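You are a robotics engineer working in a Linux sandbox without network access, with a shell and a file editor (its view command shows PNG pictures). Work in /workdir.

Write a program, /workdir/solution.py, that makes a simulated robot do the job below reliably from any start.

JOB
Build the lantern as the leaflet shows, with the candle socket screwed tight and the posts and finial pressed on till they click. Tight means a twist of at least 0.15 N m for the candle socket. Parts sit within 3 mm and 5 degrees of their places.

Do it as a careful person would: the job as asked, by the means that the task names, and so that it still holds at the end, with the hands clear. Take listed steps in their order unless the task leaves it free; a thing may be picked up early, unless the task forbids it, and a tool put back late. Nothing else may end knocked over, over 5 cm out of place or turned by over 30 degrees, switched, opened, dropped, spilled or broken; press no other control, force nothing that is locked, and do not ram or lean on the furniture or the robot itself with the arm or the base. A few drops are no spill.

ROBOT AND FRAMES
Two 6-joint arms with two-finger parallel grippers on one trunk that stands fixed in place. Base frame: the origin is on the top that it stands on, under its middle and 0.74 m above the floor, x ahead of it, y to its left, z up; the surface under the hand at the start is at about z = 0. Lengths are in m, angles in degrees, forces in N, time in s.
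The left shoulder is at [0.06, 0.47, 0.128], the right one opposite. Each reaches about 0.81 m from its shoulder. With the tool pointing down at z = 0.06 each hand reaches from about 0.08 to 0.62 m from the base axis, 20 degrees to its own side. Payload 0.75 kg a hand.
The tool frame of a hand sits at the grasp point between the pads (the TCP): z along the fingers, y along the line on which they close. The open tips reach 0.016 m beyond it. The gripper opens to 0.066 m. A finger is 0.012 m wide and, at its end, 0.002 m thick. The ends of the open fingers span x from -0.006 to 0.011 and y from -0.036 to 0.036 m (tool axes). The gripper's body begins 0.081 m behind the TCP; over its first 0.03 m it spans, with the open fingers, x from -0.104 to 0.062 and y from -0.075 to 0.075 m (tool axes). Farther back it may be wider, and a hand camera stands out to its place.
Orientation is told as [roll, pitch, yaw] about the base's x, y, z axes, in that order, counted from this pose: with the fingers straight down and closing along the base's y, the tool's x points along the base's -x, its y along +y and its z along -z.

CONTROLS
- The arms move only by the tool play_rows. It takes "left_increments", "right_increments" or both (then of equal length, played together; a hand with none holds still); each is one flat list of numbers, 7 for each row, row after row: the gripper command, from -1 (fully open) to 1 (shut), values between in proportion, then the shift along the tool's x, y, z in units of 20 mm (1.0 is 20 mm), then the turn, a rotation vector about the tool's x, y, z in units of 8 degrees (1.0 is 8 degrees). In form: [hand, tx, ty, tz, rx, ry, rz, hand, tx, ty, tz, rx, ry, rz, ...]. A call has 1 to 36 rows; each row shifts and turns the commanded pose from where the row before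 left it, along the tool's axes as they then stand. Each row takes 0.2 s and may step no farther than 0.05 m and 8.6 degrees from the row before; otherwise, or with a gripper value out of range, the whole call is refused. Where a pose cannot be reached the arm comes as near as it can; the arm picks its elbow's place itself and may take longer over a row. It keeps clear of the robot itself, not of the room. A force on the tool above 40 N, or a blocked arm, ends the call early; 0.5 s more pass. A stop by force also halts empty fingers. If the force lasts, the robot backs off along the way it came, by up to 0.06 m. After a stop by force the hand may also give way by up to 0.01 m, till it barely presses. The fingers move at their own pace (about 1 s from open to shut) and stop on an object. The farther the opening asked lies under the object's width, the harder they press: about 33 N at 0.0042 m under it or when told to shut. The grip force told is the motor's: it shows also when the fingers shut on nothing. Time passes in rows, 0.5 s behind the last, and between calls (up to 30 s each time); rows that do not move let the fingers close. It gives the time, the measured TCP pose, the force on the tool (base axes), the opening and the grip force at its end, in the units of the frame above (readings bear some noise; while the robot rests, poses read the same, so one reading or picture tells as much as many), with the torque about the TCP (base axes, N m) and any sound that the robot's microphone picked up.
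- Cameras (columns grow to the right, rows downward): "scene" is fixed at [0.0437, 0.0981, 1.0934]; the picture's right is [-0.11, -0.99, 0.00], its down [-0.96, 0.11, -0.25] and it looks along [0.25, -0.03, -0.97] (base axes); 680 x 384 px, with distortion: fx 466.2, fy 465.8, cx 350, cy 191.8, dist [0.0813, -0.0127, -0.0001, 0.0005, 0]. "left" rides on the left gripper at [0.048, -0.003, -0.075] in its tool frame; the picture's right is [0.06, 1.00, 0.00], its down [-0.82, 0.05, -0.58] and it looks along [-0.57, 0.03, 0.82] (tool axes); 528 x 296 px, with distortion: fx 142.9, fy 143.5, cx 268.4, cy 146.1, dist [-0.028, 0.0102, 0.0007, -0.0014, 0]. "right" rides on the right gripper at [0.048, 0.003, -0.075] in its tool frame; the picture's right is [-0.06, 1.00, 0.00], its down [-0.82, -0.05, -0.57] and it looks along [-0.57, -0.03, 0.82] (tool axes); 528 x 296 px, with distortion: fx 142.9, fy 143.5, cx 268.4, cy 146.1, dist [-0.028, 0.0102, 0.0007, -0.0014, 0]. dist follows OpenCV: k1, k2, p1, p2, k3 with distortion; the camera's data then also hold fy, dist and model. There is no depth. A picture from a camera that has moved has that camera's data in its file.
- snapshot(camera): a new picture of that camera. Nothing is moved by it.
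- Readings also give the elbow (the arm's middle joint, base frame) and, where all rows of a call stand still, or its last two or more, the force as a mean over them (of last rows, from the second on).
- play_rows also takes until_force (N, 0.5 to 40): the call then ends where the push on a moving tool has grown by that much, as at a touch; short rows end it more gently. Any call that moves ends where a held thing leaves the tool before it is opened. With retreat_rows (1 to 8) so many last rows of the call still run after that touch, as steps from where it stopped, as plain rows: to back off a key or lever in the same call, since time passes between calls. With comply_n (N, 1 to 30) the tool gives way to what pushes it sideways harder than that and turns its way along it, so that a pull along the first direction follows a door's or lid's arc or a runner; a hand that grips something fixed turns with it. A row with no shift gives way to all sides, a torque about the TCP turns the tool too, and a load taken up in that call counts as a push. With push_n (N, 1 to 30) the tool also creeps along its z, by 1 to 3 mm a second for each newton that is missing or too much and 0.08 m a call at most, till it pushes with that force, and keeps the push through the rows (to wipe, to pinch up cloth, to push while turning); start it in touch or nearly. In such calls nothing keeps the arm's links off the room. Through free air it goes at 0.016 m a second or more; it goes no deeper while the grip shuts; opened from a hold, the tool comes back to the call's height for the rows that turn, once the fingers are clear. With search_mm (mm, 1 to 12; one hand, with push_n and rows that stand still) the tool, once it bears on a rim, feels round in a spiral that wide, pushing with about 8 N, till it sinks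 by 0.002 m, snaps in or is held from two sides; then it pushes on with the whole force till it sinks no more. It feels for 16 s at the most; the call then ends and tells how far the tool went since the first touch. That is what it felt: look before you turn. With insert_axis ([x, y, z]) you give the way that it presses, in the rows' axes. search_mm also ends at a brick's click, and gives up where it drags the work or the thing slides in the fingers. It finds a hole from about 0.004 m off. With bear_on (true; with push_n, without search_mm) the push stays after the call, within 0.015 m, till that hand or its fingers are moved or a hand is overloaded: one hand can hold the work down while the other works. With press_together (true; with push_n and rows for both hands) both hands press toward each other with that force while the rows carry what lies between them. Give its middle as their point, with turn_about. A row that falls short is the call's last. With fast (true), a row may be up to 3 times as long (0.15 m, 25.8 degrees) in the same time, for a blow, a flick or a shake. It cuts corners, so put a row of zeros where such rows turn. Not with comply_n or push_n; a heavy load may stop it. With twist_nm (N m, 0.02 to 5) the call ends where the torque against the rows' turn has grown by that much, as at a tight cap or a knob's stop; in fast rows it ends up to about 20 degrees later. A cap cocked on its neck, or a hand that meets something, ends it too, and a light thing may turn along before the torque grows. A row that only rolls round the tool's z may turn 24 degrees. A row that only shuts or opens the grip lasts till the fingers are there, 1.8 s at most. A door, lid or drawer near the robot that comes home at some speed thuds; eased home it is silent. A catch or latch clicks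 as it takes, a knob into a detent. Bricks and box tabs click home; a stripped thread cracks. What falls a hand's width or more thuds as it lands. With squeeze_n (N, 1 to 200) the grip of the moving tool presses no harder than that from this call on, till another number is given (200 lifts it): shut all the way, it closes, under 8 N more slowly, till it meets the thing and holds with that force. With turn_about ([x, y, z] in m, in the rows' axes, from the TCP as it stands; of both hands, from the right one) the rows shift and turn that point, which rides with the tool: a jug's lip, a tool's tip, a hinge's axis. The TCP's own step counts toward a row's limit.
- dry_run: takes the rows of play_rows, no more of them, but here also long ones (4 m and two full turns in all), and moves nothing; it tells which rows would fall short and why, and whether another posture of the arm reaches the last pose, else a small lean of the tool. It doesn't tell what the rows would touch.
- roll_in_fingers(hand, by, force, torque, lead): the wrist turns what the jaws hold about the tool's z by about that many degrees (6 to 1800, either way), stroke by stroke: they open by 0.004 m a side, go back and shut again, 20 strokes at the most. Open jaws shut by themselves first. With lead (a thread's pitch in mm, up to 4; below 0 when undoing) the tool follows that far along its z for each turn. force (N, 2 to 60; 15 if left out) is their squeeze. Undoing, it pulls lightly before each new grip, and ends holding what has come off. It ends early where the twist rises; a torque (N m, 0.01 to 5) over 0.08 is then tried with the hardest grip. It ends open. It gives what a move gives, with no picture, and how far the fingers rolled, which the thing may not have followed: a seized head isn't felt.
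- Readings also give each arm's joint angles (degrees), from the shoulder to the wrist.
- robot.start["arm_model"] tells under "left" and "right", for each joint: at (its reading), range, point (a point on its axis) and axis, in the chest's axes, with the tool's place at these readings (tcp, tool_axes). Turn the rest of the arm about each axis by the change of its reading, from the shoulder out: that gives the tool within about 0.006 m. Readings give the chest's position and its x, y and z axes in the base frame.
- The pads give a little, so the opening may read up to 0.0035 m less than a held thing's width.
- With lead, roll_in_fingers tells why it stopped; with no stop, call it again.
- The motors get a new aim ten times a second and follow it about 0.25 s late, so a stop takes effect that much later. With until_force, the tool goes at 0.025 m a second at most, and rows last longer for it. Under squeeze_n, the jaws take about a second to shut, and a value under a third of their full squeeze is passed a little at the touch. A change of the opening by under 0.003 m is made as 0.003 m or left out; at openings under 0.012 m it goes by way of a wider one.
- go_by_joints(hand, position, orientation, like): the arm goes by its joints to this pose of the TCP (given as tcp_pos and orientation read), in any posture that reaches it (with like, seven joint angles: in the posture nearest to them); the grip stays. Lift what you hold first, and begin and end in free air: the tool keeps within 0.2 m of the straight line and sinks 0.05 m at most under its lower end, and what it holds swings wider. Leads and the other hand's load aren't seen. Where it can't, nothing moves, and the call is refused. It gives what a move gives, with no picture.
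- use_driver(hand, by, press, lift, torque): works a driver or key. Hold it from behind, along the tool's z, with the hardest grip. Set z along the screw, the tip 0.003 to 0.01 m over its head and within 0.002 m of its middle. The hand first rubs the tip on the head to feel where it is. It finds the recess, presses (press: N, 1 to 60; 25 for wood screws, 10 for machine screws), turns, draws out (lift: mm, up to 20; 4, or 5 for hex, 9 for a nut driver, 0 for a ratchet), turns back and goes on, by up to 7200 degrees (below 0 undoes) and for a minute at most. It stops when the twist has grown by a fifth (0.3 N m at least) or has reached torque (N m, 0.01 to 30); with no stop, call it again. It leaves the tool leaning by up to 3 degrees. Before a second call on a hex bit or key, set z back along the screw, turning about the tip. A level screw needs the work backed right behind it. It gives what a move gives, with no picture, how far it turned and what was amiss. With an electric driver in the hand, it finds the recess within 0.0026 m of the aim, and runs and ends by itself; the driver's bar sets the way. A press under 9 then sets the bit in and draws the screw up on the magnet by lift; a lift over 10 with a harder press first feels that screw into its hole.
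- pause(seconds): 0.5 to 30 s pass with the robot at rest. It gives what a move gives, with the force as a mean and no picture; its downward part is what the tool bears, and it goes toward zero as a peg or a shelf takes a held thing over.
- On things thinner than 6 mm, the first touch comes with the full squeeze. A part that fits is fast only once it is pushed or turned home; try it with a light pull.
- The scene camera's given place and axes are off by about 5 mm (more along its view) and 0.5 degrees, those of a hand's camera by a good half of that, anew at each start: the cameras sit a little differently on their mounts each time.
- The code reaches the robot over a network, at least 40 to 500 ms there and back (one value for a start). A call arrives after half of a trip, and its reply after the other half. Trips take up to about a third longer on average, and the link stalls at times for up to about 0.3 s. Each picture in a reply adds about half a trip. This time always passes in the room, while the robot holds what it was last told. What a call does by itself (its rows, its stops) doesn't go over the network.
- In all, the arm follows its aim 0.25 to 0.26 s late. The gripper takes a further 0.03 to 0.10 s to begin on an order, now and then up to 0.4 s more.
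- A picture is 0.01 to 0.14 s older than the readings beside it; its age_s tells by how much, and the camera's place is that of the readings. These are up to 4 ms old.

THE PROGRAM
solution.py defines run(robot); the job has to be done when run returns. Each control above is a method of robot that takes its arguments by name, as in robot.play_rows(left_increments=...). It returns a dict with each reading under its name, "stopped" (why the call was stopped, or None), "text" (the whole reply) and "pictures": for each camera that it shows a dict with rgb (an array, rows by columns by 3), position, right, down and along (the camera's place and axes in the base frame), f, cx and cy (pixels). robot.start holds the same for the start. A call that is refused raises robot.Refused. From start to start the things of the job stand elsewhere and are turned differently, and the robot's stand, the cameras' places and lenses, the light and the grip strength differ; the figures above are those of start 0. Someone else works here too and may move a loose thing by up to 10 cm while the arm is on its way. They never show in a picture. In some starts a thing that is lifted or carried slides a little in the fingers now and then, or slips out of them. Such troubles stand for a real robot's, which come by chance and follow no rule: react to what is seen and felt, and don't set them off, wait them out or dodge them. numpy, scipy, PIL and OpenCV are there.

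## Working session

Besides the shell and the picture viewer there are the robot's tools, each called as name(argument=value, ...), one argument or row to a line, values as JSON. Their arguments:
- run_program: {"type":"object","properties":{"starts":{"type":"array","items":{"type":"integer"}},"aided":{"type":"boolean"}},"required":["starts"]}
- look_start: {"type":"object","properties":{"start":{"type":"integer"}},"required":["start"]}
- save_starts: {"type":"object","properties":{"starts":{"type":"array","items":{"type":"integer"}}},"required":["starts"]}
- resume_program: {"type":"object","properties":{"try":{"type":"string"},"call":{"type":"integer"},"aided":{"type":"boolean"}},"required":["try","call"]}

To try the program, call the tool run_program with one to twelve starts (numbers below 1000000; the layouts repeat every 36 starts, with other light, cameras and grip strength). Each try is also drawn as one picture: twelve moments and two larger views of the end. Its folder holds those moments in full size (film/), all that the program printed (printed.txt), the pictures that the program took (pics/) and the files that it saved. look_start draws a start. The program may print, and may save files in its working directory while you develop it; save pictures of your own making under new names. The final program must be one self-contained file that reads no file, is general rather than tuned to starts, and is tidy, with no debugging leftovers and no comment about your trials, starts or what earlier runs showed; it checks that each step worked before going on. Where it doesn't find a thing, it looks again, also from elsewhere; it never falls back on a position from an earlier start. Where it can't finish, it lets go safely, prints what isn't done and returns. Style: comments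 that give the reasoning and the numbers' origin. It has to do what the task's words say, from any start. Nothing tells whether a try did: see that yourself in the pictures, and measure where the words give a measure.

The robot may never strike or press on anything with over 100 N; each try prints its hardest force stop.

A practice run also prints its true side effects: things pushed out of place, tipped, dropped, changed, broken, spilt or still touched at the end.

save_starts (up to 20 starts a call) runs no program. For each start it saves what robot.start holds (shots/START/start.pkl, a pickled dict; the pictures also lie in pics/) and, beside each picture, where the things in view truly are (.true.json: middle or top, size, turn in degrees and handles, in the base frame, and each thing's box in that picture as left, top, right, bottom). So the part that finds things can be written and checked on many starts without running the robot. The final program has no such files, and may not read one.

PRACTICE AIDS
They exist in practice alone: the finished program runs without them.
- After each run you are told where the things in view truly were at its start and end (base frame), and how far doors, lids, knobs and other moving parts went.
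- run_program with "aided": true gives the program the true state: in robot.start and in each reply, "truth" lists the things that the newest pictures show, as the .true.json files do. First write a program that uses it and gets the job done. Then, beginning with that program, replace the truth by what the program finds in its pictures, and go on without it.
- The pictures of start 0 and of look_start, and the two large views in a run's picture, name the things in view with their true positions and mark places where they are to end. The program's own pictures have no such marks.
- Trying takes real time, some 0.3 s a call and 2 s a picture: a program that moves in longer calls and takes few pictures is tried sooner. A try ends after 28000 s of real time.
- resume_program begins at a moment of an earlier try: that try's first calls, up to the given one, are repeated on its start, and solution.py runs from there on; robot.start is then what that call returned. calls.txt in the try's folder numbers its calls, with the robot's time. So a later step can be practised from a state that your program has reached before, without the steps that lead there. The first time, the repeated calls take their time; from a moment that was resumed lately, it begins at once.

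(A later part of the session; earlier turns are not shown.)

```bash
cd /workdir && sed -n 1,260p src/70_job.py
```

```text
# ---------------------------------------------------------------------------------- the job

TRIES = 7               # for each step
SEATED = 4.5 * MM       # a part that is farther from its place stands on a rim: the least stroke is 12 mm
ENTRY = 16 * MM         # so far down, a pane is past the funnels at the grooves' tops, which are 8 mm long
AWKWARD = 6             # a plan's cost from which a change of grip on the table is weighed
# Where lining up by eye has failed twice, the places round the aim are tried, in mm.
DODGES = ((0, 0), (0, 0), (1.5, 0), (-1.5, 0), (0, 1.5), (0, -1.5))
TWIST = 0.2             # N m beyond the wrist's friction; the task asks for 0.15


def tipped(degrees, height, middle=0):
    """A part's pose when tipped over about a point of its axis, so many mm up, that lies at a height."""
    return pose((0, 0, height * MM), turn(1, degrees * DEG)) @ pose((0, 0, -middle * MM))


class Job:
    def __init__(self, robot):
        self.world = world = World(robot.start)
        upright, square, anyhow = (np.eye(4), 0), (np.eye(4), 90 * DEG), 360 * DEG
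        self.base = world.add("base", base_shape(), square)
        self.dish = world.add("dish", dish_shape(), upright, turned=True, wobble=1.5)
        self.socket = world.add("socket", socket_shape(), (tipped(90, 14.4, 19), anyhow), upright,
                                (tipped(74, 13.8, 19), anyhow), (tipped(180, 38.5), 0), turned=True)
        self.candle = world.add("candle", candle_shape(), upright, (tipped(90, 9.8, 28), anyhow), turned=True)
        self.frame = world.add("frame", frame_shape(), square, wobble=1.5)
        self.roof = world.add("roof", roof_shape(), square, turned=True, wobble=0.7)
        self.finial = world.add("finial", finial_shape(), (tipped(82, 13, 17), anyhow), upright, turned=True, wobble=1.5)
        self.holder = world.add("holder", holder_shape(), (np.eye(4), 180 * DEG), rough=1)
        self.rack = world.add("rack", rack_shape(), (np.eye(4), anyhow), rough=1)
        self.shelves = world.add("shelves", shelves_shape(), upright, rough=FURNITURE)
        self.leaflet = world.add("leaflet", leaflet_shape(), (tipped(30, 0), 0), rough=FURNITURE)
        self.posts = [world.add(f"post {count + 1}", post_shape(), (tipped(90, 11.6, 65), anyhow), slender=True)
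                      for count in range(4)]
        self.panes = {colour: world.add(colour + " pane", pane_shape(colour), slender=True) for colour in PANES}
        # Both lean a little in their slots, and may stand off their middles.
        for post, slot in zip(self.posts, POST_SLOTS):
            world.put(post, pose((slot, 0, 24 * MM)), doubt(0.6, 0.5, 1, 0.3), self.holder)
        for pane, slot in zip(self.panes.values(), PANE_SLOTS):
            world.put(pane, pose((0, slot, 8 * MM)), doubt(1, 1, 0.5, 0.3) * (1.5, 0.6, 1, 1.3, 0.2, 1), self.rack)
        self.arms = Arms(robot, world)
        self.eyes = Eyes(world, self.arms, self.base, [self.base, self.rack, self.holder, self.frame, self.roof,
                                                       self.finial, self.socket, self.dish, self.candle])
        self.held = None        # the handling and the grip of the part that is in a hand
        self.ends = []          # where that part came from and where it goes, as (carrier, pose) pairs
        self.pressed = None     # the part that was last pressed home
        self.trusted = set()    # things that seemed gone in this step, and were then found in their places
        self.sides = {}         # each pane's place

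    # ------------------------------------------------------------------------------ taking

    def expect(self, body, shares):
        """Raises Missing if a thing should have shown in some views and did not."""
        shares = [share for share in shares if share is not None]
        if shares and not seen(max(shares)) and body not in self.trusted:
            raise Missing(body)

    def holds(self, hand, how):
        """The pads give by up to 3.5 mm, but less on something thin."""
        return max(how.width - 4.5 * MM, 0.35 * how.width) < self.world.width[hand] < how.width + 2 * MM

    def approach(self, part, how, hand, grip):
        """Brings the open fingers round a part."""
        world, arms, eyes = self.world, self.arms, self.eyes
        arms.grip(hand, how.opening)
        arms.travel(hand, raised(world.pose(part) @ grip, STANDOFF), world.pose(part) @ grip)
        axis = world.pose(part)[:3, 2]
        shares = eyes.look([hand], self.base, part.root, part, anew=part if axis[2] < 0.5 else None)
        self.expect(part.root, [shares.get(part.root), shares.get(part)])
        if axis @ world.pose(part)[:3, 2] < np.cos(15 * DEG):
            raise Trouble(f"the {part.name} lies otherwise than it seemed")
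        arms.settle(hand, raised(world.pose(part) @ grip, STANDOFF), 1.5 * MM)
        if arms.sink(hand, world.pose(part) @ grip, 8 * MM) > 6 * MM:
            raise Missing(part, "does not let the fingers down round it")
        eyes.look([hand], part)

    def take(self, part, how, plan):
        world, arms, hand, stand = self.world, self.arms, plan.hand, part.root
        self.approach(part, how, hand, plan.grip)
        arms.grip(hand, 0, squeeze_n=how.squeeze)
        if not self.holds(hand, how):
            raise Missing(part, f"is not between the fingers, which shut to {world.width[hand] / MM:.0f} mm")
        self.held, self.ends = (how, plan.grip), [(part.parent, part.local)]
        self.pressed, arms.clicked = None, False
        world.clasp(part, hand, plan.grip)
        if stand is part:
            self.draw_out(part)
        else:
            world.loosen(stand, 2 * stand.give)     # it may be dragged along a little
        arms.rise(hand, how.stroke + HOVER if stand is self.base else how.lift)
        # A wide part that has swivelled between the pads would hit what it is meant to pass over.
        if part.large and (self.eyes.look([hand], part)[part] or 1) < 0.7 * MATCH:
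            self.put_back(part)
            raise Trouble(f"the {part.name} hung askew in the fingers")

    def draw_out(self, part):
        """Draws a held part back, just over the table, until it is 12 mm clear of the shelves above it."""
        world, hand, marks = self.world, part.parent, self.eyes.marks(part)
        shelves, start = [(self.shelves.shape, world.pose(self.shelves))], world.pose(hand)
        back = next(way for way in itertools.count(0, 5 * MM) if gaps_to(shelves, marks - (way, 0, 0), 0.02).min() > 12 * MM)
        if back:
            self.ends = [(None, pose((-back, 0, 0)) @ self.ends[0][1])]
            for shift in ((0, 0, 12 * MM), (-back, 0, 12 * MM)):
                self.arms.free(self.arms.slide(hand, pose(shift) @ start))

    # ------------------------------------------------------------------------------ placing

    def watch(self, part, stops):
        """Has the idle hand look at the foot of a held part. The holding hand's camera judges
        distance poorly, so a view across its own is best."""
        world, idle = self.world, OTHER[part.parent]
        marks = load_balls(part.shape, stops[1] @ part.local)[:, :3]
        marks = marks[marks[:, 2] < marks[:, 2].min() + 0.04]
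        _, tool = lookout(world, idle, marks, stops, heading(stops[0][:3, 1]) + np.pi / 2)
        if tool is not None and miss(world.pose(idle), tool)[0] > 12 * MM:
            self.arms.opening[idle] = OPEN
            with contextlib.suppress(NoWay):
                self.arms.visit(idle, tool)

    def cameras(self, part, hand, carrier):
        """Who looks at a part being placed. From aside, the dish mirrors too much to be measured."""
        return [hand] if carrier is None or part is self.dish else [OTHER[hand], hand]

    def inspect(self, part, hand, carrier):
        """Looks at a part and at what it goes on."""
        root = carrier.root if carrier else self.base
        shares = self.eyes.look(self.cameras(part, hand, carrier), root, carrier, part)
        if carrier:
            self.expect(root, [shares.get(root), shares.get(carrier)])

    def slid(self, part, how, goal):
        """Tells whether a held part was seen to have moved so far in the fingers that the arm has to
        find a new way for it. If the fingers now touch down first, it may be let go a little higher."""
        grip = inverse(part.local)
        if np.less(miss(self.held[1], grip), (6 * MM, 4 * DEG)).all():
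            return False
        self.held = self.held[0], grip
        if not np.isfinite(placing(self.world, part.parent, part, how, grip[None], [(0, raised(goal, SEATED))])).all():
            raise Trouble(f"the {part.name} has slid in the fingers")
        return True

    def line_up(self, part, how, carrier, place):
        """Brings a held part to just over its place, by eye, until a look asks for no more than a
        small move. Returns the tool's pose as a function of the part's height over that place."""
        world, arms, hand = self.world, self.arms, part.parent

        def tool(height):
            return raised(world.pose(carrier) @ place, height) @ inverse(part.local)

        def hover():
            arms.travel(hand, tool(how.stroke + HOVER), tool(0))
            if len(self.cameras(part, hand, carrier)) > 1:
                self.watch(part, [tool(0), tool(how.stroke), tool(STANDOFF)])
            world.loosen(part, part.give)

        hover()
        for _ in range(4):
            self.inspect(part, hand, carrier)
            if self.slid(part, how, world.pose(carrier) @ place):
                hover()
                continue
            close = self.astray(part, carrier, raised(place, how.stroke + 4 * MM)) < 4 * MM
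            arms.settle(hand, tool(how.stroke + 4 * MM), (0.9 if close else 2) * MM, part.local[:3, 3])
            if close or carrier is None:
                break
        return tool

    def astray(self, part, carrier, place):
        """How far a part is from a place: at its middle, or in height at any corner."""
        off = carry(self.world.pose(part), part.shape.corners) - carry(self.world.pose(carrier) @ place, part.shape.corners)
        return max(np.linalg.norm(off.mean(axis=0)), np.abs(off[:, 2]).max())

    def lower(self, part, how, carrier, place):
        """Lines a held part up and lowers it; tells whether it went in. The arm is soft and stops at a
        touch, so landing on a rim does no harm. But a pane may swivel on a rim instead of stopping
        the arm, so it halts for a look once it should be in the grooves."""
        world, arms, hand = self.world, self.arms, part.parent
        tool = self.line_up(part, how, carrier, place)
        # Half of its way in, a part is past the rim, and finds the rest when let go or pressed.
        enough = min(how.stroke / 2, 8 * MM) if carrier else 2 * SEATED
        heights = (how.stroke - ENTRY, 0) if how.stroke > 2 * ENTRY else (0,)
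        for height, goal in [(height, tool(height - 2 * MM)) for height in heights]:
            short = arms.sink(hand, goal, 3 * MM if len(heights) == 1 else 5 * MM) - 2 * MM
            if not self.holds(hand, how):
                raise Trouble(f"the {part.name} has slipped out")
            world.loosen(part, part.give)       # the touch may have shifted both
            world.loosen(self.base, 1.5 * self.base.give)
            # A slender part that went straight down all its way is in; others may be down on one side only.
            sure = carrier is None or (part.slender and not height and np.hypot(*(world.pose(hand) - goal)[:2, 3]) < SEATED)
            if short < enough and not (sure or arms.clicked):
                self.inspect(part, hand, carrier)
                short = self.astray(part, carrier, raised(place, height))
            if short >= enough and not arms.clicked:
                arms.rise(hand, tool(how.stroke + HOVER)[2, 3] - world.pose(hand)[2, 3])
                return False
        return True

    def set_down(self, part, how, carrier, place):
        self.ends.append((carrier, place))
        if not any(self.lower(part, how, carrier, pose(np.append(dodge, 0) * MM) @ place) for dodge in DODGES):
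            raise Trouble(f"the {part.name} does not go into its place")

    def click(self, part):
        """Presses a held part straight down, harder and harder, until it is heard to click. No push
        fit takes more than 30 N."""
        world, arms, hand = self.world, self.arms, part.parent
        for force in (10, 15, 20, 25, 30):
            if not arms.clicked:
                arms.press(hand, world.pose(part)[:3, 3], force)
        arms.press(hand, np.zeros(3), 0)
        self.pressed = part

    def centre_roof(self, hand):
        """The play of the frame and that of the roof add up to nearly 3 mm, and pressing takes it all up
        to one side. The finial, once it is on, is a handle by which to slide the roof to the middle."""
        world = self.world
        for body in (self.frame, self.roof):
            world.loosen(body, body.give)
        if seen(self.eyes.look([OTHER[hand], hand], self.base, self.frame, self.roof)[self.roof]):
            off = np.clip((world.pose(self.base) - world.pose(self.roof))[:3, 3] * (1, 1, 0), -2.5 * MM, 2.5 * MM)
            goal = pose(off) @ world.pose(hand)
            for _ in range(4):
                if np.hypot(*(goal - world.pose(hand))[:2, 3]) > 1.1 * MM:
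                    self.arms.slide(hand, goal)

    def let_go(self, part, carrier, place):
        world, arms, hand, how = self.world, self.arms, part.parent, self.held[0]
        world.put(part, place, doubt(1, 1, 1) if carrier else doubt(3, 0.05, 3, 0.3), carrier)
        arms.grip(hand, how.opening)
        self.held = None
        arms.rise(hand, STANDOFF)

    def put_back(self, part):
        """Returns a held part to where it came from, or at least lets go of it on something."""
        world, hand, how, (carrier, place) = self.world, part.parent, self.held[0], self.ends[0]
        try:
            self.set_down(part, how._replace(stroke=0.7 * how.lift), carrier, place)
        except Trouble:
            if not self.holds(hand, how):
                raise
            self.arms.sink(hand, raised(world.pose(hand), -world.pose(part)[2, 3] - 0.02), 5 * MM)
            carrier, place = None, world.pose(part)
        self.let_go(part, carrier, place)

    # ------------------------------------------------------------------------------ carrying

    def relay(self, part, how, goals, direct):
        """Sets a part down on the table, turned or stood up, if that makes its way easier than the
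        direct one. Tells whether it did."""
        stations = [(station, period) for spot in free_spots(self.world, part) for rest, period in part.rests[:2]
                    for _, station in turned(pose(spot) @ rest, np.arange(0, period - 1e-6, 30 * DEG) if period else [0])]
        onward = choose(self.world, part, how, goals, [station for station, _ in stations]) if stations else []
        ends = [end for plan, (station, period) in zip(onward, stations) if plan.hand
                for end in turned(station, np.arange(0, 6.28, period) if period else ALL_ROUND, plan.cost + 3)]
        ways = [way._replace(stroke=5 * MM) for way in (how, *how.others) if ends]
        plan, how = min([(direct, None)] + [(choose(self.world, part, way, ends)[0], way) for way in ways],
                        key=lambda option: option[0].cost)
        if how is None:
            return False
        self.take(part, how, plan)
```

```bash
cd /workdir && sed -n 260,520p src/70_job.py
```

```text
        self.take(part, how, plan)
        self.set_down(part, how, None, ends[plan.goal][1])
        self.let_go(part, None, ends[plan.goal][1])
        self.expect(part, [self.eyes.look([plan.hand], self.base, part)[part]])
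        return True

    def bring(self, part, how, carrier, places):
        """Takes a part and lowers it into the easiest of its (cost, pose) places; returns that pose."""
        world = self.world

        def goals(height=0):
            return [(cost, raised(world.pose(carrier) @ place, height)) for cost, place in places]

        if part.parent not in HANDS:
            self.eyes.check_table()
            plan = choose(world, part, how, goals())[0]
            if plan.cost > AWKWARD and self.relay(part, how, goals(), plan):
                plan = choose(world, part, how, goals())[0]
            if plan.hand is None:
                raise Trouble(f"no grip takes the {part.name} to its place")
            self.take(part, how, plan)
        self.eyes.check_table()
        costs = placing(world, part.parent, part, how, self.held[1][None], goals(SEATED))[:, 0]
        if not np.isfinite(costs.min()):
            self.put_back(part)
            raise Trouble(f"the {part.name} can no longer be placed with that grip")
        self.set_down(part, how, carrier, places[costs.argmin()][1])
        return places[costs.argmin()][1]

    def sits(self, part, carrier, places):
        return part.parent is carrier and min(self.astray(part, carrier, place) for _, place in places) < SEATED

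    def check_seat(self, part, cameras, place, places):
        """Looks whether a part that was let go has stayed in its place. One view can misjudge that,
        and to take a part off again is a risk of its own, so all views have to speak against it."""
        carrier, shares = part.parent, []
        for camera in cameras:
            self.world.put(part, place, part.give, carrier)
            shares.append(self.eyes.look([camera], carrier.root, carrier, part)[part])
            if seen(shares[-1]) and self.sits(part, carrier, places):
                return
        self.expect(part, shares)
        if not self.sits(part, carrier, places):
            raise Missing(part, f"seems to sit {self.astray(part, carrier, place) / MM:.0f} mm off its place")

    def fit(self, part, how, carrier, places):
        if not self.sits(part, carrier, places):
            place = self.bring(part, how, carrier, places)
            cameras = self.cameras(part, part.parent, carrier)
            self.let_go(part, carrier, place)
            self.check_seat(part, cameras, place, places)

    def press_on(self, part, how, carrier, places):
        """Fits a part that clicks. The click shows that it is home, and from then on it cannot move.
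        A click between two calls goes unheard, so after the hardest push it is enough to see the part
        in its place: to pull at it would lift the whole lantern."""
        if not (self.pressed is part and self.sits(part, carrier, places)):
            place = self.bring(part, how, carrier, places)
            cameras = self.cameras(part, part.parent, carrier)
            self.click(part)
            self.world.loosen(self.base, self.base.give)
            if carrier is self.roof:
                self.centre_roof(part.parent)
            self.let_go(part, carrier, place)
            if not self.arms.clicked:
                print(f"  the {part.name} was pressed with 30 N, but no click was heard")
                self.check_seat(part, cameras, place, places)
        self.fix(part, carrier, min((place for _, place in places), key=lambda place: sum(miss(part.local, place))))

    def fix(self, part, carrier, place):
        part.fast = True
        self.world.put(part, place, np.zeros(6), carrier)

    # ------------------------------------------------------------------------------ the steps

    def survey(self):
        """What is missed may be missed because of a false match, so then all is done anew."""
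        try:
            self.eyes.survey(self.leaflet, self.shelves)
        except Missing as missing:
            raise Trouble(missing) from None

    def sweep(self):
        """The hand that can turn the socket farthest in one stroke, its first grip, and that angle."""
        world, strokes = self.world, []
        for hand in HANDS:
            costs = taking(world, hand, SCREWING, [world.pose(self.socket)])[0]
            rolls = SENSE[hand] * np.array([world.joints_for(hand, world.pose(self.socket) @ grip)[5] for _, grip in SCREWING.grips])
            order = np.argsort(rolls)
            for first, steps in itertools.product(range(len(order)), range(3, 16)):
                if first + steps < len(order):
                    strokes.append((costs[order[first:first + steps + 1]].max() + 24 / steps, hand, order[first], steps))
        cost, hand, first, steps = min(strokes)
        if not np.isfinite(cost):
            raise Trouble("there is no room to turn the socket")
        return hand, SCREWING.grips[first][1], steps * ALL_ROUND[1]

    def screw(self):
        """Turns the socket clockwise, stroke by stroke, until it resists a fast twist and then a slow one.
        The thread has three turns; a stop before that may be the wrist's friction, and has to recur."""
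        world, arms = self.world, self.arms
        hand, grip, stroke = self.sweep()
        arms.park(OTHER[hand])
        self.approach(self.socket, SCREWING, hand, grip)
        first, turns, stops = world.joints[hand][5], 0, 0
        while turns < 6:
            arms.grip(hand, 0, squeeze_n=SCREWING.squeeze)
            if not self.holds(hand, SCREWING):
                raise Missing(self.socket, "is not between the fingers")
            tight = (arms.roll(hand, stroke, 7 * DEG, twist_nm=TWIST)["stopped"]
                     and arms.roll(hand, 14 * DEG, 2 * DEG, twist_nm=TWIST)["stopped"])
            turns += abs(world.joints[hand][5] - first) / (360 * DEG)
            if not self.holds(hand, SCREWING):
                raise Missing(self.socket, "has left the fingers")
            arms.grip(hand, SCREWING.opening)
            stops = stops + 1 if tight else 0
            if stops > (0 if turns > 2.7 else 2):
                arms.rise(hand, STANDOFF)
                return
            arms.free(arms.roll(hand, SENSE[hand] * (first - arms.aim[hand][5]), 20 * DEG))
        raise Trouble("the socket turns without getting tight")

    def fit_socket(self):
        self.fit(self.socket, SOCKET, self.base, turned(SOCKET_START, ALL_ROUND))
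        self.screw()
        self.fix(self.socket, self.base, SOCKET_PLACE)
        self.world.loosen(self.base, 2 * self.base.give)

    def fit_candle(self):
        if self.candle.parent is None and self.candle.local[2, 2] < 0.5:
            self.eyes.find_wick(self.candle)
        self.fit(self.candle, CANDLE, self.socket, turned(CANDLE_PLACE, ALL_ROUND))

    def fit_post(self):
        """The hole that is hardest to reach goes first, as each post takes some room from the next."""
        world, base = self.world, self.world.pose(self.base)
        holes = [hole for hole in POST_PLACES if all(miss(post.local, hole)[0] > 0.01 for post in self.posts if post.fast)]
        loose = [post for post in self.posts if not post.fast]
        loose = [post for post in loose if post.parent is not self.holder] or loose
        hardest, post = holes[0], loose[0]
        if post.parent not in HANDS:
            costs = np.array([[choose(world, post, POST, turned(base @ hole, SQUARE))[0].cost for post in loose] for hole in holes])
            row = np.minimum(costs.min(axis=1), 20).argmax()
            hardest, post = holes[row], loose[costs[row].argmin()]
        self.press_on(post, POST, self.base, sum((turned(hole, SQUARE, 0 if hole is hardest else 6) for hole in holes), []))

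    def pane_cost(self, colour, place):
        goals = turned(self.world.pose(self.base) @ place, SQUARE[::2])
        return min(choose(self.world, self.panes[colour], PANE, goals)[0].cost, 30)

    def fit_panes(self, pair):
        """The base is alike on all sides, so the red pane may go on whichever suits the arms best; a
        tie goes to the one that faces the robot. The leaflet leaves the order within a pair free."""
        if not self.sides:
            costs = {colour: [self.pane_cost(colour, place) for place in PANE_PLACES] for colour in PANES}
            front = min(range(4), key=lambda side: 10 * (self.world.pose(self.base) @ PANE_PLACES[side])[0, 3] + sum(
                costs[colour][(side + count) % 4] for count, colour in enumerate(PANES_ROUND)))
            self.sides = {colour: PANE_PLACES[(front + count) % 4] for count, colour in enumerate(PANES_ROUND)}
        if all(self.panes[colour].parent is self.rack for colour in pair):
            first, second = (self.pane_cost(colour, self.sides[colour]) for colour in pair)
            pair = pair[::-1] if first > second + 4 else pair
        for colour in sorted(pair, key=lambda colour: self.panes[colour].parent is self.rack):
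            self.fit(self.panes[colour], PANE, self.base, turned(self.sides[colour], SQUARE[::2]))

    def steps(self):
        """The leaflet's steps, in its order."""
        do = functools.partial
        return [("finding the parts", self.survey),
                ("the drip dish", do(self.fit, self.dish, DISH, self.base, turned(DISH_PLACE, ALL_ROUND))),
                ("the socket, screwed tight", self.fit_socket),
                ("the candle", self.fit_candle),
                *[(f"the {nth} post", self.fit_post) for nth in ("first", "second", "third", "fourth")],
                ("the green and blue panes", do(self.fit_panes, PANES[:2])),
                ("the red and yellow panes", do(self.fit_panes, PANES[2:])),
                ("the top frame", do(self.fit, self.frame, FRAME, self.base, turned(FRAME_PLACE, SQUARE))),
                ("the roof", do(self.fit, self.roof, ROOF, self.frame, turned(ROOF_PLACE, SQUARE))),
                ("the finial", do(self.press_on, self.finial, FINIAL, self.roof, turned(FINIAL_PLACE, ALL_ROUND)))]

    # ------------------------------------------------------------------------------ trouble

    def free_hands(self):
        """Gets both hands up and clear, with their load if they still have it. Returns a part that
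        one has lost; it is taken to have fallen straight down, until a look tells better."""
        world, arms, lost = self.world, self.arms, None
        for hand in HANDS:
            part = world.load(hand)
            if part and arms.clicked:
                self.pressed = part
                self.let_go(part, *self.ends[-1])
            elif part and not self.holds(hand, self.held[0]):
                under = world.pose(part)[:3, 3] * (1, 1, 0)
                world.put(part, pose(under) @ (part.rests[0][0] if part.rests else np.eye(4)), doubt(5, 0.05, 5, 0.3))
                for carrier, place in self.ends:
                    if np.linalg.norm((world.pose(carrier) @ place)[:2, 3] - under[:2]) < 0.01:
                        world.put(part, place, doubt(1, 0.05, 1, 0.3), carrier)
                lost, self.held = part, None
                self.eyes.upset.add(part)
            if not world.load(hand) and arms.opening[hand] == 0:
                arms.grip(hand, min(world.width[hand] + 14 * MM, OPEN))
            arms.rise(hand)
        return lost

    def recover(self, trouble, regrip):
        missing = self.free_hands() or getattr(trouble, "body", None)
        self.eyes.check_table()
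        if missing:
            before = self.world.pose(missing) if missing.known else None
            self.eyes.find(missing)
            if before is not None and miss(before, self.world.pose(missing))[0] < 8 * MM:
                self.trusted.add(missing)
        elif regrip and self.held:
            self.put_back(self.world.load("left") or self.world.load("right"))

    def attempt(self, step):
        """Tries a step a few times; after every second failure a held part is gripped anew."""
        trouble, self.trusted = None, set()
        for count in range(TRIES):
            try:
                if trouble:
                    self.recover(trouble, regrip=count % 2 == 0)
                step()
                return True
            except Exception as latest:     # whatever went wrong, the hands are freed before anything else
                trouble = latest
                print(f"  {trouble}")
        return False

    def finish(self):
        """Leaves nothing in the hands, and the hands clear of the work."""
        with contextlib.suppress(Trouble):
            self.free_hands()
            if self.held:
                self.put_back(self.world.load("left") or self.world.load("right"))
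        for hand in HANDS:
            with contextlib.suppress(Trouble):
                self.arms.park(hand)


def run(robot):
    job = Job(robot)
    steps = job.steps()
    while steps and job.attempt(steps[0][1]):
        print("Done:", steps.pop(0)[0])
    job.finish()
    print("Not done: " + "; ".join(name for name, _ in steps) if steps else "The lantern is built.")
```

```bash
cd /workdir && cat src/50_plan.py
```

```text
# ---------------------------------------------------------------------------------- choosing grips

Plan = collections.namedtuple("Plan", "cost hand grip goal")
# grips: (cost, tool pose on the part); width: of the part between the pads; opening: of the fingers
# round it; squeeze in N; lift: what frees it from where it stands; stroke: its way into its place;
# others: handlings that only serve to get it out of a tight spot.
Handling = collections.namedtuple("Handling", "grips width opening squeeze lift stroke others")
ALL_ROUND = np.arange(24) * 15 * DEG
SQUARE = np.arange(4) * 90 * DEG
STANDOFF = 50 * MM      # how far over a grip the free travel ends: the fingers then clear every part
HOVER = 25 * MM         # and how far over the start of a stroke


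def pinches(point, depth, headings, leans, cost=0.0, middle=2.5):
    """Grips with the fingertips so many mm past a point. The fingers' middle lies 2.5 mm along the tool's x."""
    return [(cost, pose(np.array(point) * MM, tool_axes(towards, lean * DEG)) @ pose(np.array([-middle, 0, depth - 16]) * MM))
            for towards in headings for lean in leans]


def pane_grips():
    """On the top border, best in its middle, where the pane hangs straight."""
    return sum((pinches((along, 0, 119), 11, SQUARE[::2], range(-40, 71, 10), abs(along) / 40)
                for along in (0, 14, -14, 26, -26)), [])


def frame_grips():
    """Across a bar, as deep as the table allows."""
    grips = []
    for side, along, lean in itertools.product(SQUARE, (0, 18, -18), range(-35, 56, 10)):
        low = 2.2 + 5 * np.cos(lean * DEG) + 5 * abs(np.sin(lean * DEG))
        grips += [(cost, pose(axes=turn(2, side)) @ grip)
                  for cost, grip in pinches((along, 56, low), 5, SQUARE[::2], [lean], abs(along) / 30)]
    return grips


def handling(grips, width, spare, squeeze, lift, stroke, *others):
    return Handling(grips, width * MM, min((width + 2 * spare) * MM, OPEN), squeeze, lift * MM, stroke * MM, others)


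def by_the_ends(length):
    """For a lying part: this turns the hand by a right angle against a grip on its sides."""
    grips = [(1.0, pose(np.array([0, 0, length / 2]) * MM, turn(0, 90 * DEG)) @ grip)
             for _, grip in pinches((0, 0, 0), 6, SQUARE[::2], range(-60, 61, 10))]
    return handling([(cost, pose(axes=turn(2, side)) @ grip) for cost, grip in grips for side in SQUARE[1::2]],
                    length, 7, 15, 25, 0)


def when_fallen(heights, headings):
    """For a thin part that lies on the table, where the fingertips can only pass its axis by 5 mm."""
    leans = [side * lean for lean in range(40, 111, 10) for side in (1, -1)]
    return sum((pinches((0, 0, height), 5, headings, leans, 2.5 + count / 2) for count, height in enumerate(heights)), [])


# Grips that lean by 45 degrees or so on a lying part lean as much the other way once it stands.
# Thin tin and wax get a light squeeze. The dish is held at the very tips: farther in, it creeps up.
DISH = handling(pinches((0, 0, 11), 6, ALL_ROUND, (0, 12, -12, 24)), 53.5, 7, 6, 25, 17)
SOCKET = handling(pinches((0, 0, 29), 8, ALL_ROUND, range(-135, 136, 9)), 28.5, 7, 200, 30, 12, by_the_ends(38.5))
# Screwing turns the hand round its own axis, which has to be the socket's.
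SCREWING = handling(pinches((0, 0, 30), 9, ALL_ROUND, [0], middle=0), 28.5, 7, 200, 0, 0)
CANDLE = handling(pinches((0, 0, 44), 11, ALL_ROUND, range(-90, 91, 10)) + when_fallen([44], ALL_ROUND), 20, 8, 15, 25, 20)
POST = handling(pinches((0, 0, 114), 14, SQUARE, range(-90, 91, 10)) + when_fallen([116, 95, 70, 45], SQUARE), 23, 6, 200, 30, 15)
PANE = handling(pane_grips(), 4, 7, 200, 40, 131)
FRAME = handling(frame_grips(), 32, 7, 200, 25, 12)
ROOF = handling(pinches((0, 0, 60), 8, ALL_ROUND, range(-30, 61, 10)), 32, 7, 200, 25, 13)
FINIAL = handling(pinches((0, 0, 19.4), 8, ALL_ROUND, range(-90, 91, 6)), 28, 7, 200, 30, 12, by_the_ends(34))


def turned(frame, headings, cost=0.0):
    """Places that differ by a turn about the upright."""
    return [(cost, pose(frame[:3, 3], turn(2, towards) @ frame[:3, :3])) for towards in headings]


def strain(room, tools, heights, passing=()):
    """A cost for each tool pose, also raised by some heights: 0 where the joints and the gaps are
    roomy, growing as either gets tight, infinite where it cannot be done. Some more heights may be
    passed on the way in, and count only for their gaps."""
    _, first, back = np.unique(tools.reshape(-1, 16).round(4) + 0.0, axis=0, return_index=True, return_inverse=True)
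    distinct = tools.reshape(-1, 4, 4)[first]
    joints = np.array([room.world.joints_for(room.hand, raised(distinct, height)) for height in heights])
    spare = joint_room(joints).min(axis=0)
    # The fingers must close about level, and the wrist must not have to swing over on the way up.
    spare[(np.abs(distinct[:, 2, 1]) > 0.4) | (np.abs(joints[-1] - joints[0]).max(axis=1) > 70 * DEG)] = -1
    spare[room.world.bars(room.hand, joints).any(axis=0)] = -1
    gap = np.where(spare > -2 * DEG, 0.05, -1.0)
    for rows in [*joints, *(room.world.joints_for(room.hand, raised(distinct, height)) for height in passing)]:
        some = np.flatnonzero(gap > -2 * MM)
        if len(some):
            gap[some] = np.minimum(gap[some], room.clearance(rows[some]))
    cost = (np.maximum(1 - spare / (10 * DEG), 0) * 1.5 + np.maximum(-spare / DEG, 0) * 2
            + np.maximum(1 - gap / (15 * MM), 0) + np.maximum(1 - gap / (5 * MM), 0) * 4 + np.maximum(-gap / MM, 0) * 3
            + np.square(joints[0][:, [3, 5]] / (170 * DEG)).sum(axis=1) * 0.4)
    # A stretched arm is sluggish and turns each move's noise into a wide swing of elbow and wrist.
    cost += np.maximum((75 * DEG - joints[:, :, 2].min(axis=0)) / (25 * DEG), 0) ** 2
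    return np.where(gap > -2 * MM, cost, np.inf)[back.ravel()].reshape(tools.shape[:-2])


def slant(tools):
    """Upright fingers see and press best. Leaning ones do better with the camera under them, and
    they lean sideways only where nothing else will do."""
    lean = np.arccos(np.clip(-tools[..., 2, 2], -1, 1)) / (40 * DEG)
    return lean**2 * np.where(tools[..., 2, 0] > 0, 0.75, 0.5) + 8 * np.abs(tools[..., 2, 1])


def taking(world, hand, how, frames):
    """The cost of each grip on a part at each of some poses."""
    costs, grips = (np.array(column) for column in zip(*how.grips))
    tools = np.array(frames)[:, None] @ grips
    room = Room(world, hand, world.scene(()), arm_balls(how.opening, settled=True))
    return costs + slant(tools) + strain(room, tools, STANDOFF * np.array([0, 0.2, 0.5, 1]), [1.6 * STANDOFF])


def placing(world, hand, part, how, grips, goals):
    """The cost of each (cost, pose) goal with each grip."""
    costs, frames = (np.array(column) for column in zip(*goals))
    tools = frames[:, None] @ grips
    room = Room(world, hand, world.scene((), [part]), arm_balls(how.opening, settled=True))
    return costs[:, None] + slant(tools) + strain(room, tools, (0, how.stroke, max(how.stroke + HOVER, STANDOFF)))


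def choose(world, part, how, goals, starts=None):
    """The hand, the grip and the goal's number that take a part to one of its goals with the least
    strain: one plan for each pose that it might start from, or for the one that it has."""
    starts = [world.pose(part)] if starts is None else starts
    plans = [Plan(np.inf, None, None, None)] * len(starts)
    for hand in HANDS:
        first = taking(world, hand, how, starts)
        usable = np.flatnonzero(np.isfinite(first).any(axis=0))
        if len(usable):
            grips = np.array([how.grips[index][1] for index in usable])
            second = placing(world, hand, part, how, grips, goals)
            for start, costs in enumerate(first[:, usable] + second.min(axis=0)):
                best = costs.argmin()
                if costs[best] < plans[start].cost:
                    plans[start] = Plan(costs[best], hand, grips[best], second[:, best].argmin())
    return plans


def free_spots(world, part, count=8):
    """Spots of bare table, spread out, on which a part can be set down for a change of grip."""
    spots = grid(np.array([(0.1, -0.3), (0.46, 0.42)]), 0.02)
    gaps = gaps_to(world.scene((), [part]), spots + 0.01 * UP, 0.2)
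    merit = np.minimum(gaps - part.shape.radius, 0.06) - 0.1 * np.linalg.norm(spots - (0.27, 0.05, 0), axis=1)
    merit[gaps < part.shape.radius + 0.015] = -np.inf
    chosen = []
    while len(chosen) < count and np.isfinite(merit.max()):
        chosen.append(spots[merit.argmax()])
        merit[np.linalg.norm(spots - chosen[-1], axis=1) < 0.07] = -np.inf
    return chosen


def viewpoints(world, hand, point, ranges, rises):
    """Tool poses all round a point whose camera has it just past the fingertips, with their headings."""
    tools, headings = [], []
    for towards, distance, rise in itertools.product(ALL_ROUND, ranges, rises):
        axes = tool_axes(towards, (68 - rise) * DEG)
        sight = turn(2, towards) @ turn(1, rise * DEG)[:, 0]
        tools.append(pose(point - distance * sight - axes @ world.seat[hand][:3, 3], axes))
        headings.append(towards)
    return np.array(tools), np.array(headings)


def lookout(world, hand, marks, busy=(), across=None, ranges=(0.2, 0.25, 0.3), rises=(12, 25, 40)):
    """A pose from which a hand sees some points well, clear of the other arm where it is and at
    some poses to come; if a heading is given, it looks across that. Returns a cost and the pose."""
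    other = OTHER[hand]
    worker = [world.arm(other, world.joints_for(other, tool)) for tool in busy]
    room = Room(world, hand, world.scene([other] if busy else []) + sum(worker, []), arm_balls(OPEN))
    middle = marks.mean(axis=0)
    tools, headings = viewpoints(world, hand, middle, ranges, rises)
    joints = world.joints_for(hand, tools)
    cost = strain(room, tools, [0]) + np.linalg.norm(tools[:, :3, 3] - middle, axis=1) * 6
    cost += np.minimum(np.abs(joints - world.joints[hand]).sum(axis=1) / (120 * DEG), 0.6)
    if across is not None:
        cost += np.cos(headings - across) ** 2 * 1.5
    screens = world.scene([other] if busy else [])
    best = np.inf, None
    for index in np.argsort(cost)[:40]:
        if cost[index] >= best[0]:
            break
        eye = (tools[index] @ world.seat[hand])[:3, 3]
        total = cost[index] + 4 * (hidden(screens, eye, marks, 0.03) + max(1 - room.clearance(joints[index])[0] / 0.03, 0))
        if total < best[0]:
            best = total, tools[index]
    return best


# Where each part belongs, in the frame of what carries it.
DISH_PLACE = pose((0, 0, BASE_TOP))
SOCKET_START = pose((0, 0, BASE_TOP + 5 * MM))      # on the start of the thread
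SOCKET_PLACE = pose((0, 0, BASE_TOP + 2 * MM))      # three turns of 1 mm farther down, on the dish
CANDLE_PLACE = pose((0, 0, 19 * MM))
POST_PLACES = [pose((POST_OFFSET * x, POST_OFFSET * y, BASE_TOP)) for x, y in CORNERS]
PANE_PLACES = [pose(axes=turn(2, side)) @ pose((POST_OFFSET, 0, BASE_TOP), turn(2, 90 * DEG)) for side in SQUARE]
FRAME_PLACE = pose((0, 0, BASE_TOP + 130 * MM))
ROOF_PLACE = pose((0, 0, 2.7 * MM))        # its lip is 10 mm high, the frame 12.8 mm
FINIAL_PLACE = pose((0, 0, 67.5 * MM))
# The leaflet's order of the panes, and their order round the lantern, anticlockwise from above.
PANES = ("green", "blue", "red", "yellow")
PANES_ROUND = ("red", "yellow", "blue", "green")
```

```bash
cd /workdir && cat src/40_motion.py
```

```text
# ---------------------------------------------------------------------------------- keeping clear

OPEN = 66 * MM


@functools.lru_cache(None)
def finger_balls(width):
    """Balls (x, y, z, radius) that fill the two tapering fingers, in the tool frame."""
    balls = []
    for z in (15, 10, 3, -6, -18, -32, -48, -62):
        radius = np.interp(z, (-55, -35, -15, 5, 16), (25, 23, 15.5, 7, 2)) / 2
        near, far = np.interp(z, (-62, -40, 16), (26, 20, 8.3)), np.interp(z, (-55, 16), (-28, -1.5))
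        for x, side in itertools.product(np.linspace(far + 0.7 * radius, near - 0.7 * radius, 3), (1, -1)):
            balls.append((x, side * (width / MM / 2 + radius), z, radius))
    return np.array(balls) * MM


# Rail, motor housing, camera and wrist, as the other hand's camera shows them, and 3 mm more.
HAND_BALLS = np.array([(x, y, -84, 16) for x in (-18, 10) for y in range(-63, 64, 18)]
                      + [(x, y, z, 19) for x in (-45, -72, -101) for y in (-11, 11) for z in (-105, -122)]
                      + [(52, 0, -81, 15), (38, 0, -104, 15)] + [(0, 0, z, 46) for z in (-130, -165, -200)]) * MM
FOREARM_BALLS = np.array([(0, 0, z, 36 if 90 < z < 200 else 52) for z in range(0, 281, 40)]) * MM
UPPER_ARM_BALLS = np.array([(0, 0, z, 52) for z in range(130, 311, 45)]) * MM


def load_balls(shape, frame):
    """Points all over a held shape, as balls without a radius."""
    points = []
    for middle, half in shape.bulk:
        size = half if len(half) == 3 else half[[0, 0, 1]]
        grid = np.array(list(itertools.product(*(np.linspace(-1, 1, 2 + int(h / 0.012)) for h in size))))
        if len(half) == 2:
            grid[:, :2] = unit(grid[:, :2])
        points.append(middle + size * grid[np.abs(grid).max(axis=1) > 0.7])
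    return np.pad(carry(frame, np.vstack(points)), ((0, 0), (0, 1)))


def arm_balls(width, load=None, settled=False):
    """Balls that fill the upper arm, the forearm and the hand with its load, and what their gaps count. Once
    a hand is settled by eye, the fingers' place is known much better than the rest, and theirs count threefold."""
    hand = [(HAND_BALLS, 1), (finger_balls(round(width, 3)), 3 if settled else 1)]
    if load is not None:
        hand.append((load_balls(load.shape, load.local), 1))
    return [np.vstack([np.c_[balls, np.full(len(balls), gain)] for balls, gain in link])
            for link in ([(UPPER_ARM_BALLS, 1)], [(FOREARM_BALLS, 1)], hand)]


def gaps_to(things, points, far):
    """How far each point is from the bulk of some (shape, pose) pairs, as long as that is not far."""
    gaps, squares = np.full(len(points), far), np.square(points).sum(axis=1)
    for shape, frame in things:
        for middle, half in shape.bulk:
            middle = carry(frame, middle)
            near = np.flatnonzero(squares - 2 * points @ middle + middle @ middle < (np.linalg.norm(half) + far) ** 2)
            local = np.abs((points[near] - middle) @ frame[:3, :3])
            beyond = (local if len(half) == 3 else np.c_[np.hypot(local[:, 0], local[:, 1]), local[:, 2]]) - half
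            distance = np.linalg.norm(np.maximum(beyond, 0), axis=1) + np.minimum(beyond.max(axis=1), 0)
            gaps[near] = np.minimum(gaps[near], distance)
    return gaps


class Room:
    """Tells how far one arm stays from the table and from a list of (shape, pose) pairs."""

    def __init__(self, world, hand, things, balls, table=True):
        self.world, self.hand, self.things, self.balls, self.table = world, hand, things, balls, table
        self.radius, self.gain = np.vstack(balls)[:, 3:].T

    def clearance(self, joints):
        """The least gap for each row of joints; gaps over 5 cm are not told apart."""
        joints = np.atleast_2d(joints)
        if len(joints) >= 400:
            return np.concatenate([self.clearance(some) for some in np.array_split(joints, len(joints) // 200)])
        points = np.concatenate([balls[:, :3] @ frame[:, :3, :3].transpose(0, 2, 1) + frame[:, None, :3, 3]
                                 for balls, frame in zip(self.balls, self.world.links(self.hand, joints))], axis=1)
        gaps = gaps_to(self.things, points.reshape(-1, 3), 0.11).reshape(points.shape[:2])
        if self.table:
            gaps = np.minimum(gaps, points[..., 2])
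        return np.minimum(((gaps - self.radius) * self.gain).min(axis=1), 0.05)

    def route(self, start, goal):
        """Joint waypoints from start to goal: straight if that is free, else up and over."""
        def lifted(joints, height):
            return np.clip(solve(self.hand, raised(forward(self.hand, joints), height)), JOINT_LOW, JOINT_HIGH)

        def trials():
            yield [start, goal]
            for up, down in sorted(itertools.product((0, 0.03, 0.07, 0.12, 0.18), repeat=2), key=sum)[1:]:
                yield [start, lifted(start, up), lifted(goal, down), goal]
            random = self.world.random
            for count in range(400):
                ends = lifted(start, random.uniform(0, 0.12)), lifted(goal, random.uniform(0, 0.12))
                ways = np.linspace(*ends, 3 + count % 2)[1:-1]
                ways = ways + random.normal(size=ways.shape) * (18, 14, 14, 25, 20, 25) * DEG * (0.5 + count / 300)
                yield [start, ends[0], *np.clip(ways - (0, 10 * DEG, 0, 0, 0, 0), JOINT_LOW, JOINT_HIGH), ends[1], goal]

        # In mid-air the arm cuts corners and trails by a centimetre or two; near the ends it may
        # be as close to things as the ends themselves are.
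        ends = self.clearance(np.array([start, goal]))
        if ends[1] < -4 * MM:
            raise NoWay(f"there is no room for the {self.hand} arm")
        best, shortfall = None, np.inf
        for count, trial in enumerate(trials()):
            path = np.vstack([start, *between(trial, 2.5 * DEG)])
            gone = np.cumsum(np.append(0, np.linalg.norm(np.diff(path, axis=0), axis=1))) * 0.3
            wanted = np.minimum(0.03, np.minimum(ends[0] + 0.25 * gone, ends[1] + 0.25 * (gone[-1] - gone)))
            gaps = self.clearance(path)
            short = (wanted - gaps).max() + (gaps < np.minimum(ends.min() - MM, 4 * MM)).any()
            short += joint_room(path).min() < min(*joint_room(path[[0, -1]]), 0) - 2 * DEG
            if short < shortfall:
                best, shortfall = trial, short
            if shortfall < (2 + count / 25) * MM:
                return best
        raise NoWay(f"the {self.hand} arm has no free way")


def between(waypoints, step):
    """Rows of joints, no more than a step apart, that lead from the first waypoint through the rest."""
    return [row for a, b in zip(waypoints, waypoints[1:]) if np.abs(b - a).max() > 1e-6
            for row in np.linspace(a, b, 1 + int(np.ceil(np.abs(b - a).max() / step)))[1:]]


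# ---------------------------------------------------------------------------------- moving

# In N m per radian, from the force that the readings tell for a command beyond a stop.
STIFFNESS = np.array([66, 160, 212, 100, 100, 30])


def lag(joints):
    """How far friction keeps each joint behind its command, as moves to and fro show it. The
    shoulder's grows with the load as the arm stretches out."""
    return np.array([0.33 * DEG, 0.52 * DEG + 0.0068 * joints[1], 0.42 * DEG, 0.05 * DEG, 0.05 * DEG, 0.25 * DEG])


def sides(change):
    """The side to which each joint's command leads for a move: none where it hardly has to turn."""
    return np.clip(change / (0.12 * DEG), -1, 1)


def resting_poses(world, hand):
    """Poses close to the shoulder; first come those that hide least of the work from the scene camera."""
    eye = world.camera("scene")[0][:3, 3]
    spots = np.array(list(itertools.product(np.arange(0.03, 0.54, 0.03), np.arange(-0.45, 0.63, 0.03), [0.0])))
    poses = []
    for outward, (radius, height, lean) in itertools.product((0, 20, 45, 70, 95), ((0.2, 0.3, 0), (0.3, 0.42, 40))):
        towards = -SENSE[hand] * outward * DEG
        poses.append(pose(SHOULDER[hand] * (1, 1, 0) + turn(2, towards) @ (radius, 0, height),
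                          tool_axes(towards, lean * DEG)))
    return np.array(sorted(poses, key=lambda tool: hidden(world.arm(hand, solve(hand, tool)), eye, spots)))


class Arms:
    """Drives the arms to true poses, through their readings' errors and their joints' friction."""

    def __init__(self, robot, world):
        self.robot, self.world = robot, world
        self.reply = robot.start
        self.opening = dict.fromkeys(HANDS, OPEN)
        self.clicked = False                # whether a click was heard since this was last cleared
        self.aim = dict(world.joints)       # the commanded joints, as far as they are known
        self.rests = {hand: resting_poses(world, hand) for hand in HANDS}

    def call(self, control, **arguments):
        try:
            reply = dict(getattr(self.robot, control)(**arguments))
        except self.robot.Refused as refusal:
            raise Trouble(f"{control} was refused: {refusal}") from None
        self.clicked |= "snap" in str(reply.get("heard"))
        return reply

    def move(self, hand, rows, **options):
        """Plays rows of a shift and a turn in the tool's axes, with the fingers at their opening."""
        rows = np.c_[np.full(len(rows), 1 - 2 * self.opening[hand] / OPEN), np.divide(rows, [0.02] * 3 + [8 * DEG] * 3)]
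        self.reply = self.call("play_rows", **{hand + "_increments": rows.ravel().tolist()}, **options)
        # A row that is out of reach also ends the call, but is told under a name of its own.
        self.reply["stopped"] = next((name for name in self.reply if "out of reach" in name), self.reply["stopped"])
        for side in HANDS:
            self.world.read_joints(side, solve(side, read_pose(self.reply, side)))
            self.world.width[side] = self.reply[side + "_width"]
        return self.reply["stopped"]

    def play(self, hand, aims, **options):
        """Plays one row for each row of joints, or more where the step is too long for one."""
        rows, last = [], forward(hand, self.aim[hand])
        for tool in forward(hand, np.array(aims)):
            step = inverse(last) @ tool
            shift, twist = step[:3, 3], spin_of(step[:3, :3])
            count = int(max(np.linalg.norm(shift) / 0.048, np.linalg.norm(twist) / (8.4 * DEG))) + 1
            rows += [np.append(shift @ spin(twist * k / count), twist) / count for k in range(count)]
            last = tool
        for first in range(0, len(rows), 36):
            if self.move(hand, rows[first:first + 36], **options):
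                break
        stopped, joints = self.reply["stopped"] or "", self.world.joints[hand]
        if "on the row's line" in stopped:
            way = np.array([self.aim[hand], *between([self.aim[hand], *aims], 0.05 * DEG)])
            joints = way[np.linalg.norm((forward(hand, way) - forward(hand, joints))[:, :3, 3], axis=1).argmin()]
        elif "out of reach" in stopped:
            self.world.barred[hand].append(aims[-1])
        self.aim[hand] = joints if stopped else aims[-1]
        return self.reply

    def room(self, hand):
        world, load = self.world, self.world.load(hand)
        return Room(world, hand, world.scene([OTHER[hand]], [load]),
                    arm_balls(max(world.width[hand], self.opening[hand]), load))

    def free(self, reply):
        if reply["stopped"]:
            raise Trouble(f"a move was cut short: {reply['stopped']}")

    def arrive(self, hand, route, tool, trust):
        """Plays a route and ends it from half a degree beyond the friction's reach, with every joint
        turning as it will when the tool sinks. The lag is then known, and with it the command;
        trust is how much this one reading counts in that, as each move has some noise of its own."""
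        goal = route[-1]
        change = self.world.joints_for(hand, raised(tool, -0.01)) - goal
        way, behind = np.where(change > -0.02 * DEG, 1, -1), lag(goal)
        rest = goal + sides(change) * behind
        rows = between(route[:-1] + [goal - way * (behind + 0.5 * DEG)], 6 * DEG)
        self.free(self.play(hand, rows + rows[-1:] + [goal + way * behind] * 2 + [rest]))
        self.aim[hand] = rest + trust * (self.world.joints[hand] - goal)

    def travel(self, hand, tool, *next_poses):
        """Goes to a pose round whatever is in the way, ready to sink from there; into a tight place it
        goes straight down. The other arm withdraws if it hinders that or the poses that come next."""
        world, other = self.world, OTHER[hand]
        goals = world.joints_for(hand, np.array([tool, *next_poses]))
        if joint_room(goals[0]) < -3 * DEG:
            raise NoWay(f"the {hand} arm does not reach")
        balls = self.room(hand).balls
        if Room(world, hand, world.arm(other, world.joints[other]), balls, table=False).clearance(goals).min() < 5 * MM:
            self.park(other)
        if self.room(hand).clearance(goals[0])[0] < -4 * MM:
            raise NoWay(f"there is no room for the {hand} arm")
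        over = raised(tool, self.headroom(hand, tool))
        try:
            route = self.room(hand).route(world.joints[hand], world.joints_for(hand, over))
        except NoWay:
            self.park(other)
            route = self.room(hand).route(world.joints[hand], world.joints_for(hand, over))
        self.arrive(hand, route, over, 1.0)
        if over[2, 3] > tool[2, 3]:
            self.settle(hand, over, 3 * MM)
            self.free(self.slide(hand, tool))

    def visit(self, hand, tool):
        """Goes roughly to a pose, which is enough for a look. If something stops it, it is not tried again."""
        goal = self.world.joints_for(hand, tool)
        if np.abs(goal - self.world.joints[hand]).max() > 3 * DEG:
            rows = between(self.room(hand).route(self.world.joints[hand], goal), 6 * DEG)
            if self.play(hand, rows + rows[-1:])["stopped"]:
                self.world.barred[hand].append(goal)
                self.free(self.reply)

    def park(self, hand):
        joints = self.world.joints_for(hand, self.rests[hand])
        free = (self.room(hand).clearance(joints) > 0.03) & ~self.world.bars(hand, joints)
        self.visit(hand, self.rests[hand][free.argmax() if free.any() else self.room(hand).clearance(joints).argmax()])

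    def settle(self, hand, tool, near, point=(0, 0, 0)):
        """Moves to a pose close by, again and again until a point of the tool is near enough to its aim."""
        for count in range(5):
            error = carry(self.world.pose(hand), point) - carry(tool, point)
            if np.linalg.norm(error * (1, 1, 0.5)) < near * (1 + count / 8) and miss(self.world.pose(hand), tool)[1] < DEG:
                return
            self.arrive(hand, [self.aim[hand], self.world.joints_for(hand, tool)], tool, 0.6)

    def line(self, hand, tool, step):
        """Rows straight to a pose, each joint's command leading by its lag."""
        start = self.world.pose(hand)
        twist = np.append(tool[:3, 3] - start[:3, 3], spin_of(tool[:3, :3] @ start[:3, :3].T))
        length = np.linalg.norm(twist[:3])
        count = int(length / step) + 1
        path = self.world.joints_for(hand, np.array([nudged(start, twist * k / count) for k in range(count + 1)]))
        return [joints + sides((joints - before) * count * min(0.01 / max(length, 1e-4), 1)) * lag(joints)
                for before, joints in zip(path, path[1:])]

    def slide(self, hand, tool, step=8 * MM, **options):
        rows = self.line(hand, tool, step)
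        return self.play(hand, rows + rows[-1:], **options)

    def sink(self, hand, tool, step):
        """Slides gently down to a pose and tells how far short of it the tool stays. Friction alone can
        trip the stop on force or hold the tool back, so it only counts as blocked if a further push of
        some 7 N takes it no farther."""
        def short():
            return self.world.pose(hand)[2, 3] - tool[2, 3]

        push = np.clip(7 * np.sum(jacobian(hand, self.world.joints[hand])[2] ** 2 / STIFFNESS), 6 * MM, 12 * MM)
        while short() > 3 * MM:
            stopped, before = self.slide(hand, tool, step, until_force=10)["stopped"], short()
            if "out of reach" in (stopped or ""):
                self.free(self.reply)
            if before > 3 * MM:
                self.slide(hand, raised(tool, max(before - push, 0) if stopped else -min(before, 6 * MM)), step)
            if not stopped or before - short() < 3 * MM:
                break
        left = short()
        if left > 3 * MM:
            self.press(hand, np.zeros(3), 0)        # a push would go on growing as the joints creep
        return left

    def headroom(self, hand, tool, least=0.0):
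        """How far straight over a pose, and at least so far if the arm reaches, the hand and its load
        are 2 cm clear of everything, or as clear as they get."""
        heights = np.union1d(np.arange(0, least + 0.15, 0.01), [least])
        joints = self.world.joints_for(hand, raised([tool] * len(heights), heights))
        reached = np.logical_and.accumulate((joint_room(joints) > -4 * DEG) | (heights == 0))
        merit = 10 * np.minimum(heights, least) + np.minimum(self.room(hand).clearance(joints), 0.02)
        return heights[merit[reached].argmax()]

    def rise(self, hand, least=0.0):
        """Rises straight, by some height and out of any tight place."""
        height = self.headroom(hand, self.world.pose(hand), least)
        if height > 0:
            self.free(self.slide(hand, raised(self.world.pose(hand), height), 12 * MM))

    def roll(self, hand, angle, step, **options):
        """Turns the tool about its own z, which takes the last joint alone."""
        count = int(abs(angle) / step) + 1
        stopped = self.move(hand, [(0, 0, 0, 0, 0, angle / count)] * count, **options)
        self.aim[hand] = self.world.joints[hand] if stopped else self.aim[hand] + (0, 0, 0, 0, 0, SENSE[hand] * angle)
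        return self.reply

    def press(self, hand, point, force):
        """Presses a point straight down. A soft joint pushes by as much as its command lies beyond
        it, so each is sent as far ahead as its share of the force asks; 0 takes the push off."""
        joints = self.world.joints[hand]
        ahead = -force * (lever(point - self.world.pose(hand)[:3, 3]) @ jacobian(hand, joints))[2] / STIFFNESS
        aim = joints + ahead + sides(ahead) * lag(joints)
        return self.play(hand, [*np.linspace(self.aim[hand], aim, 5)[1:], aim, aim])

    def grip(self, hand, opening, **options):
        self.opening[hand] = opening
        return self.play(hand, [self.aim[hand]] * 3, **options)
```

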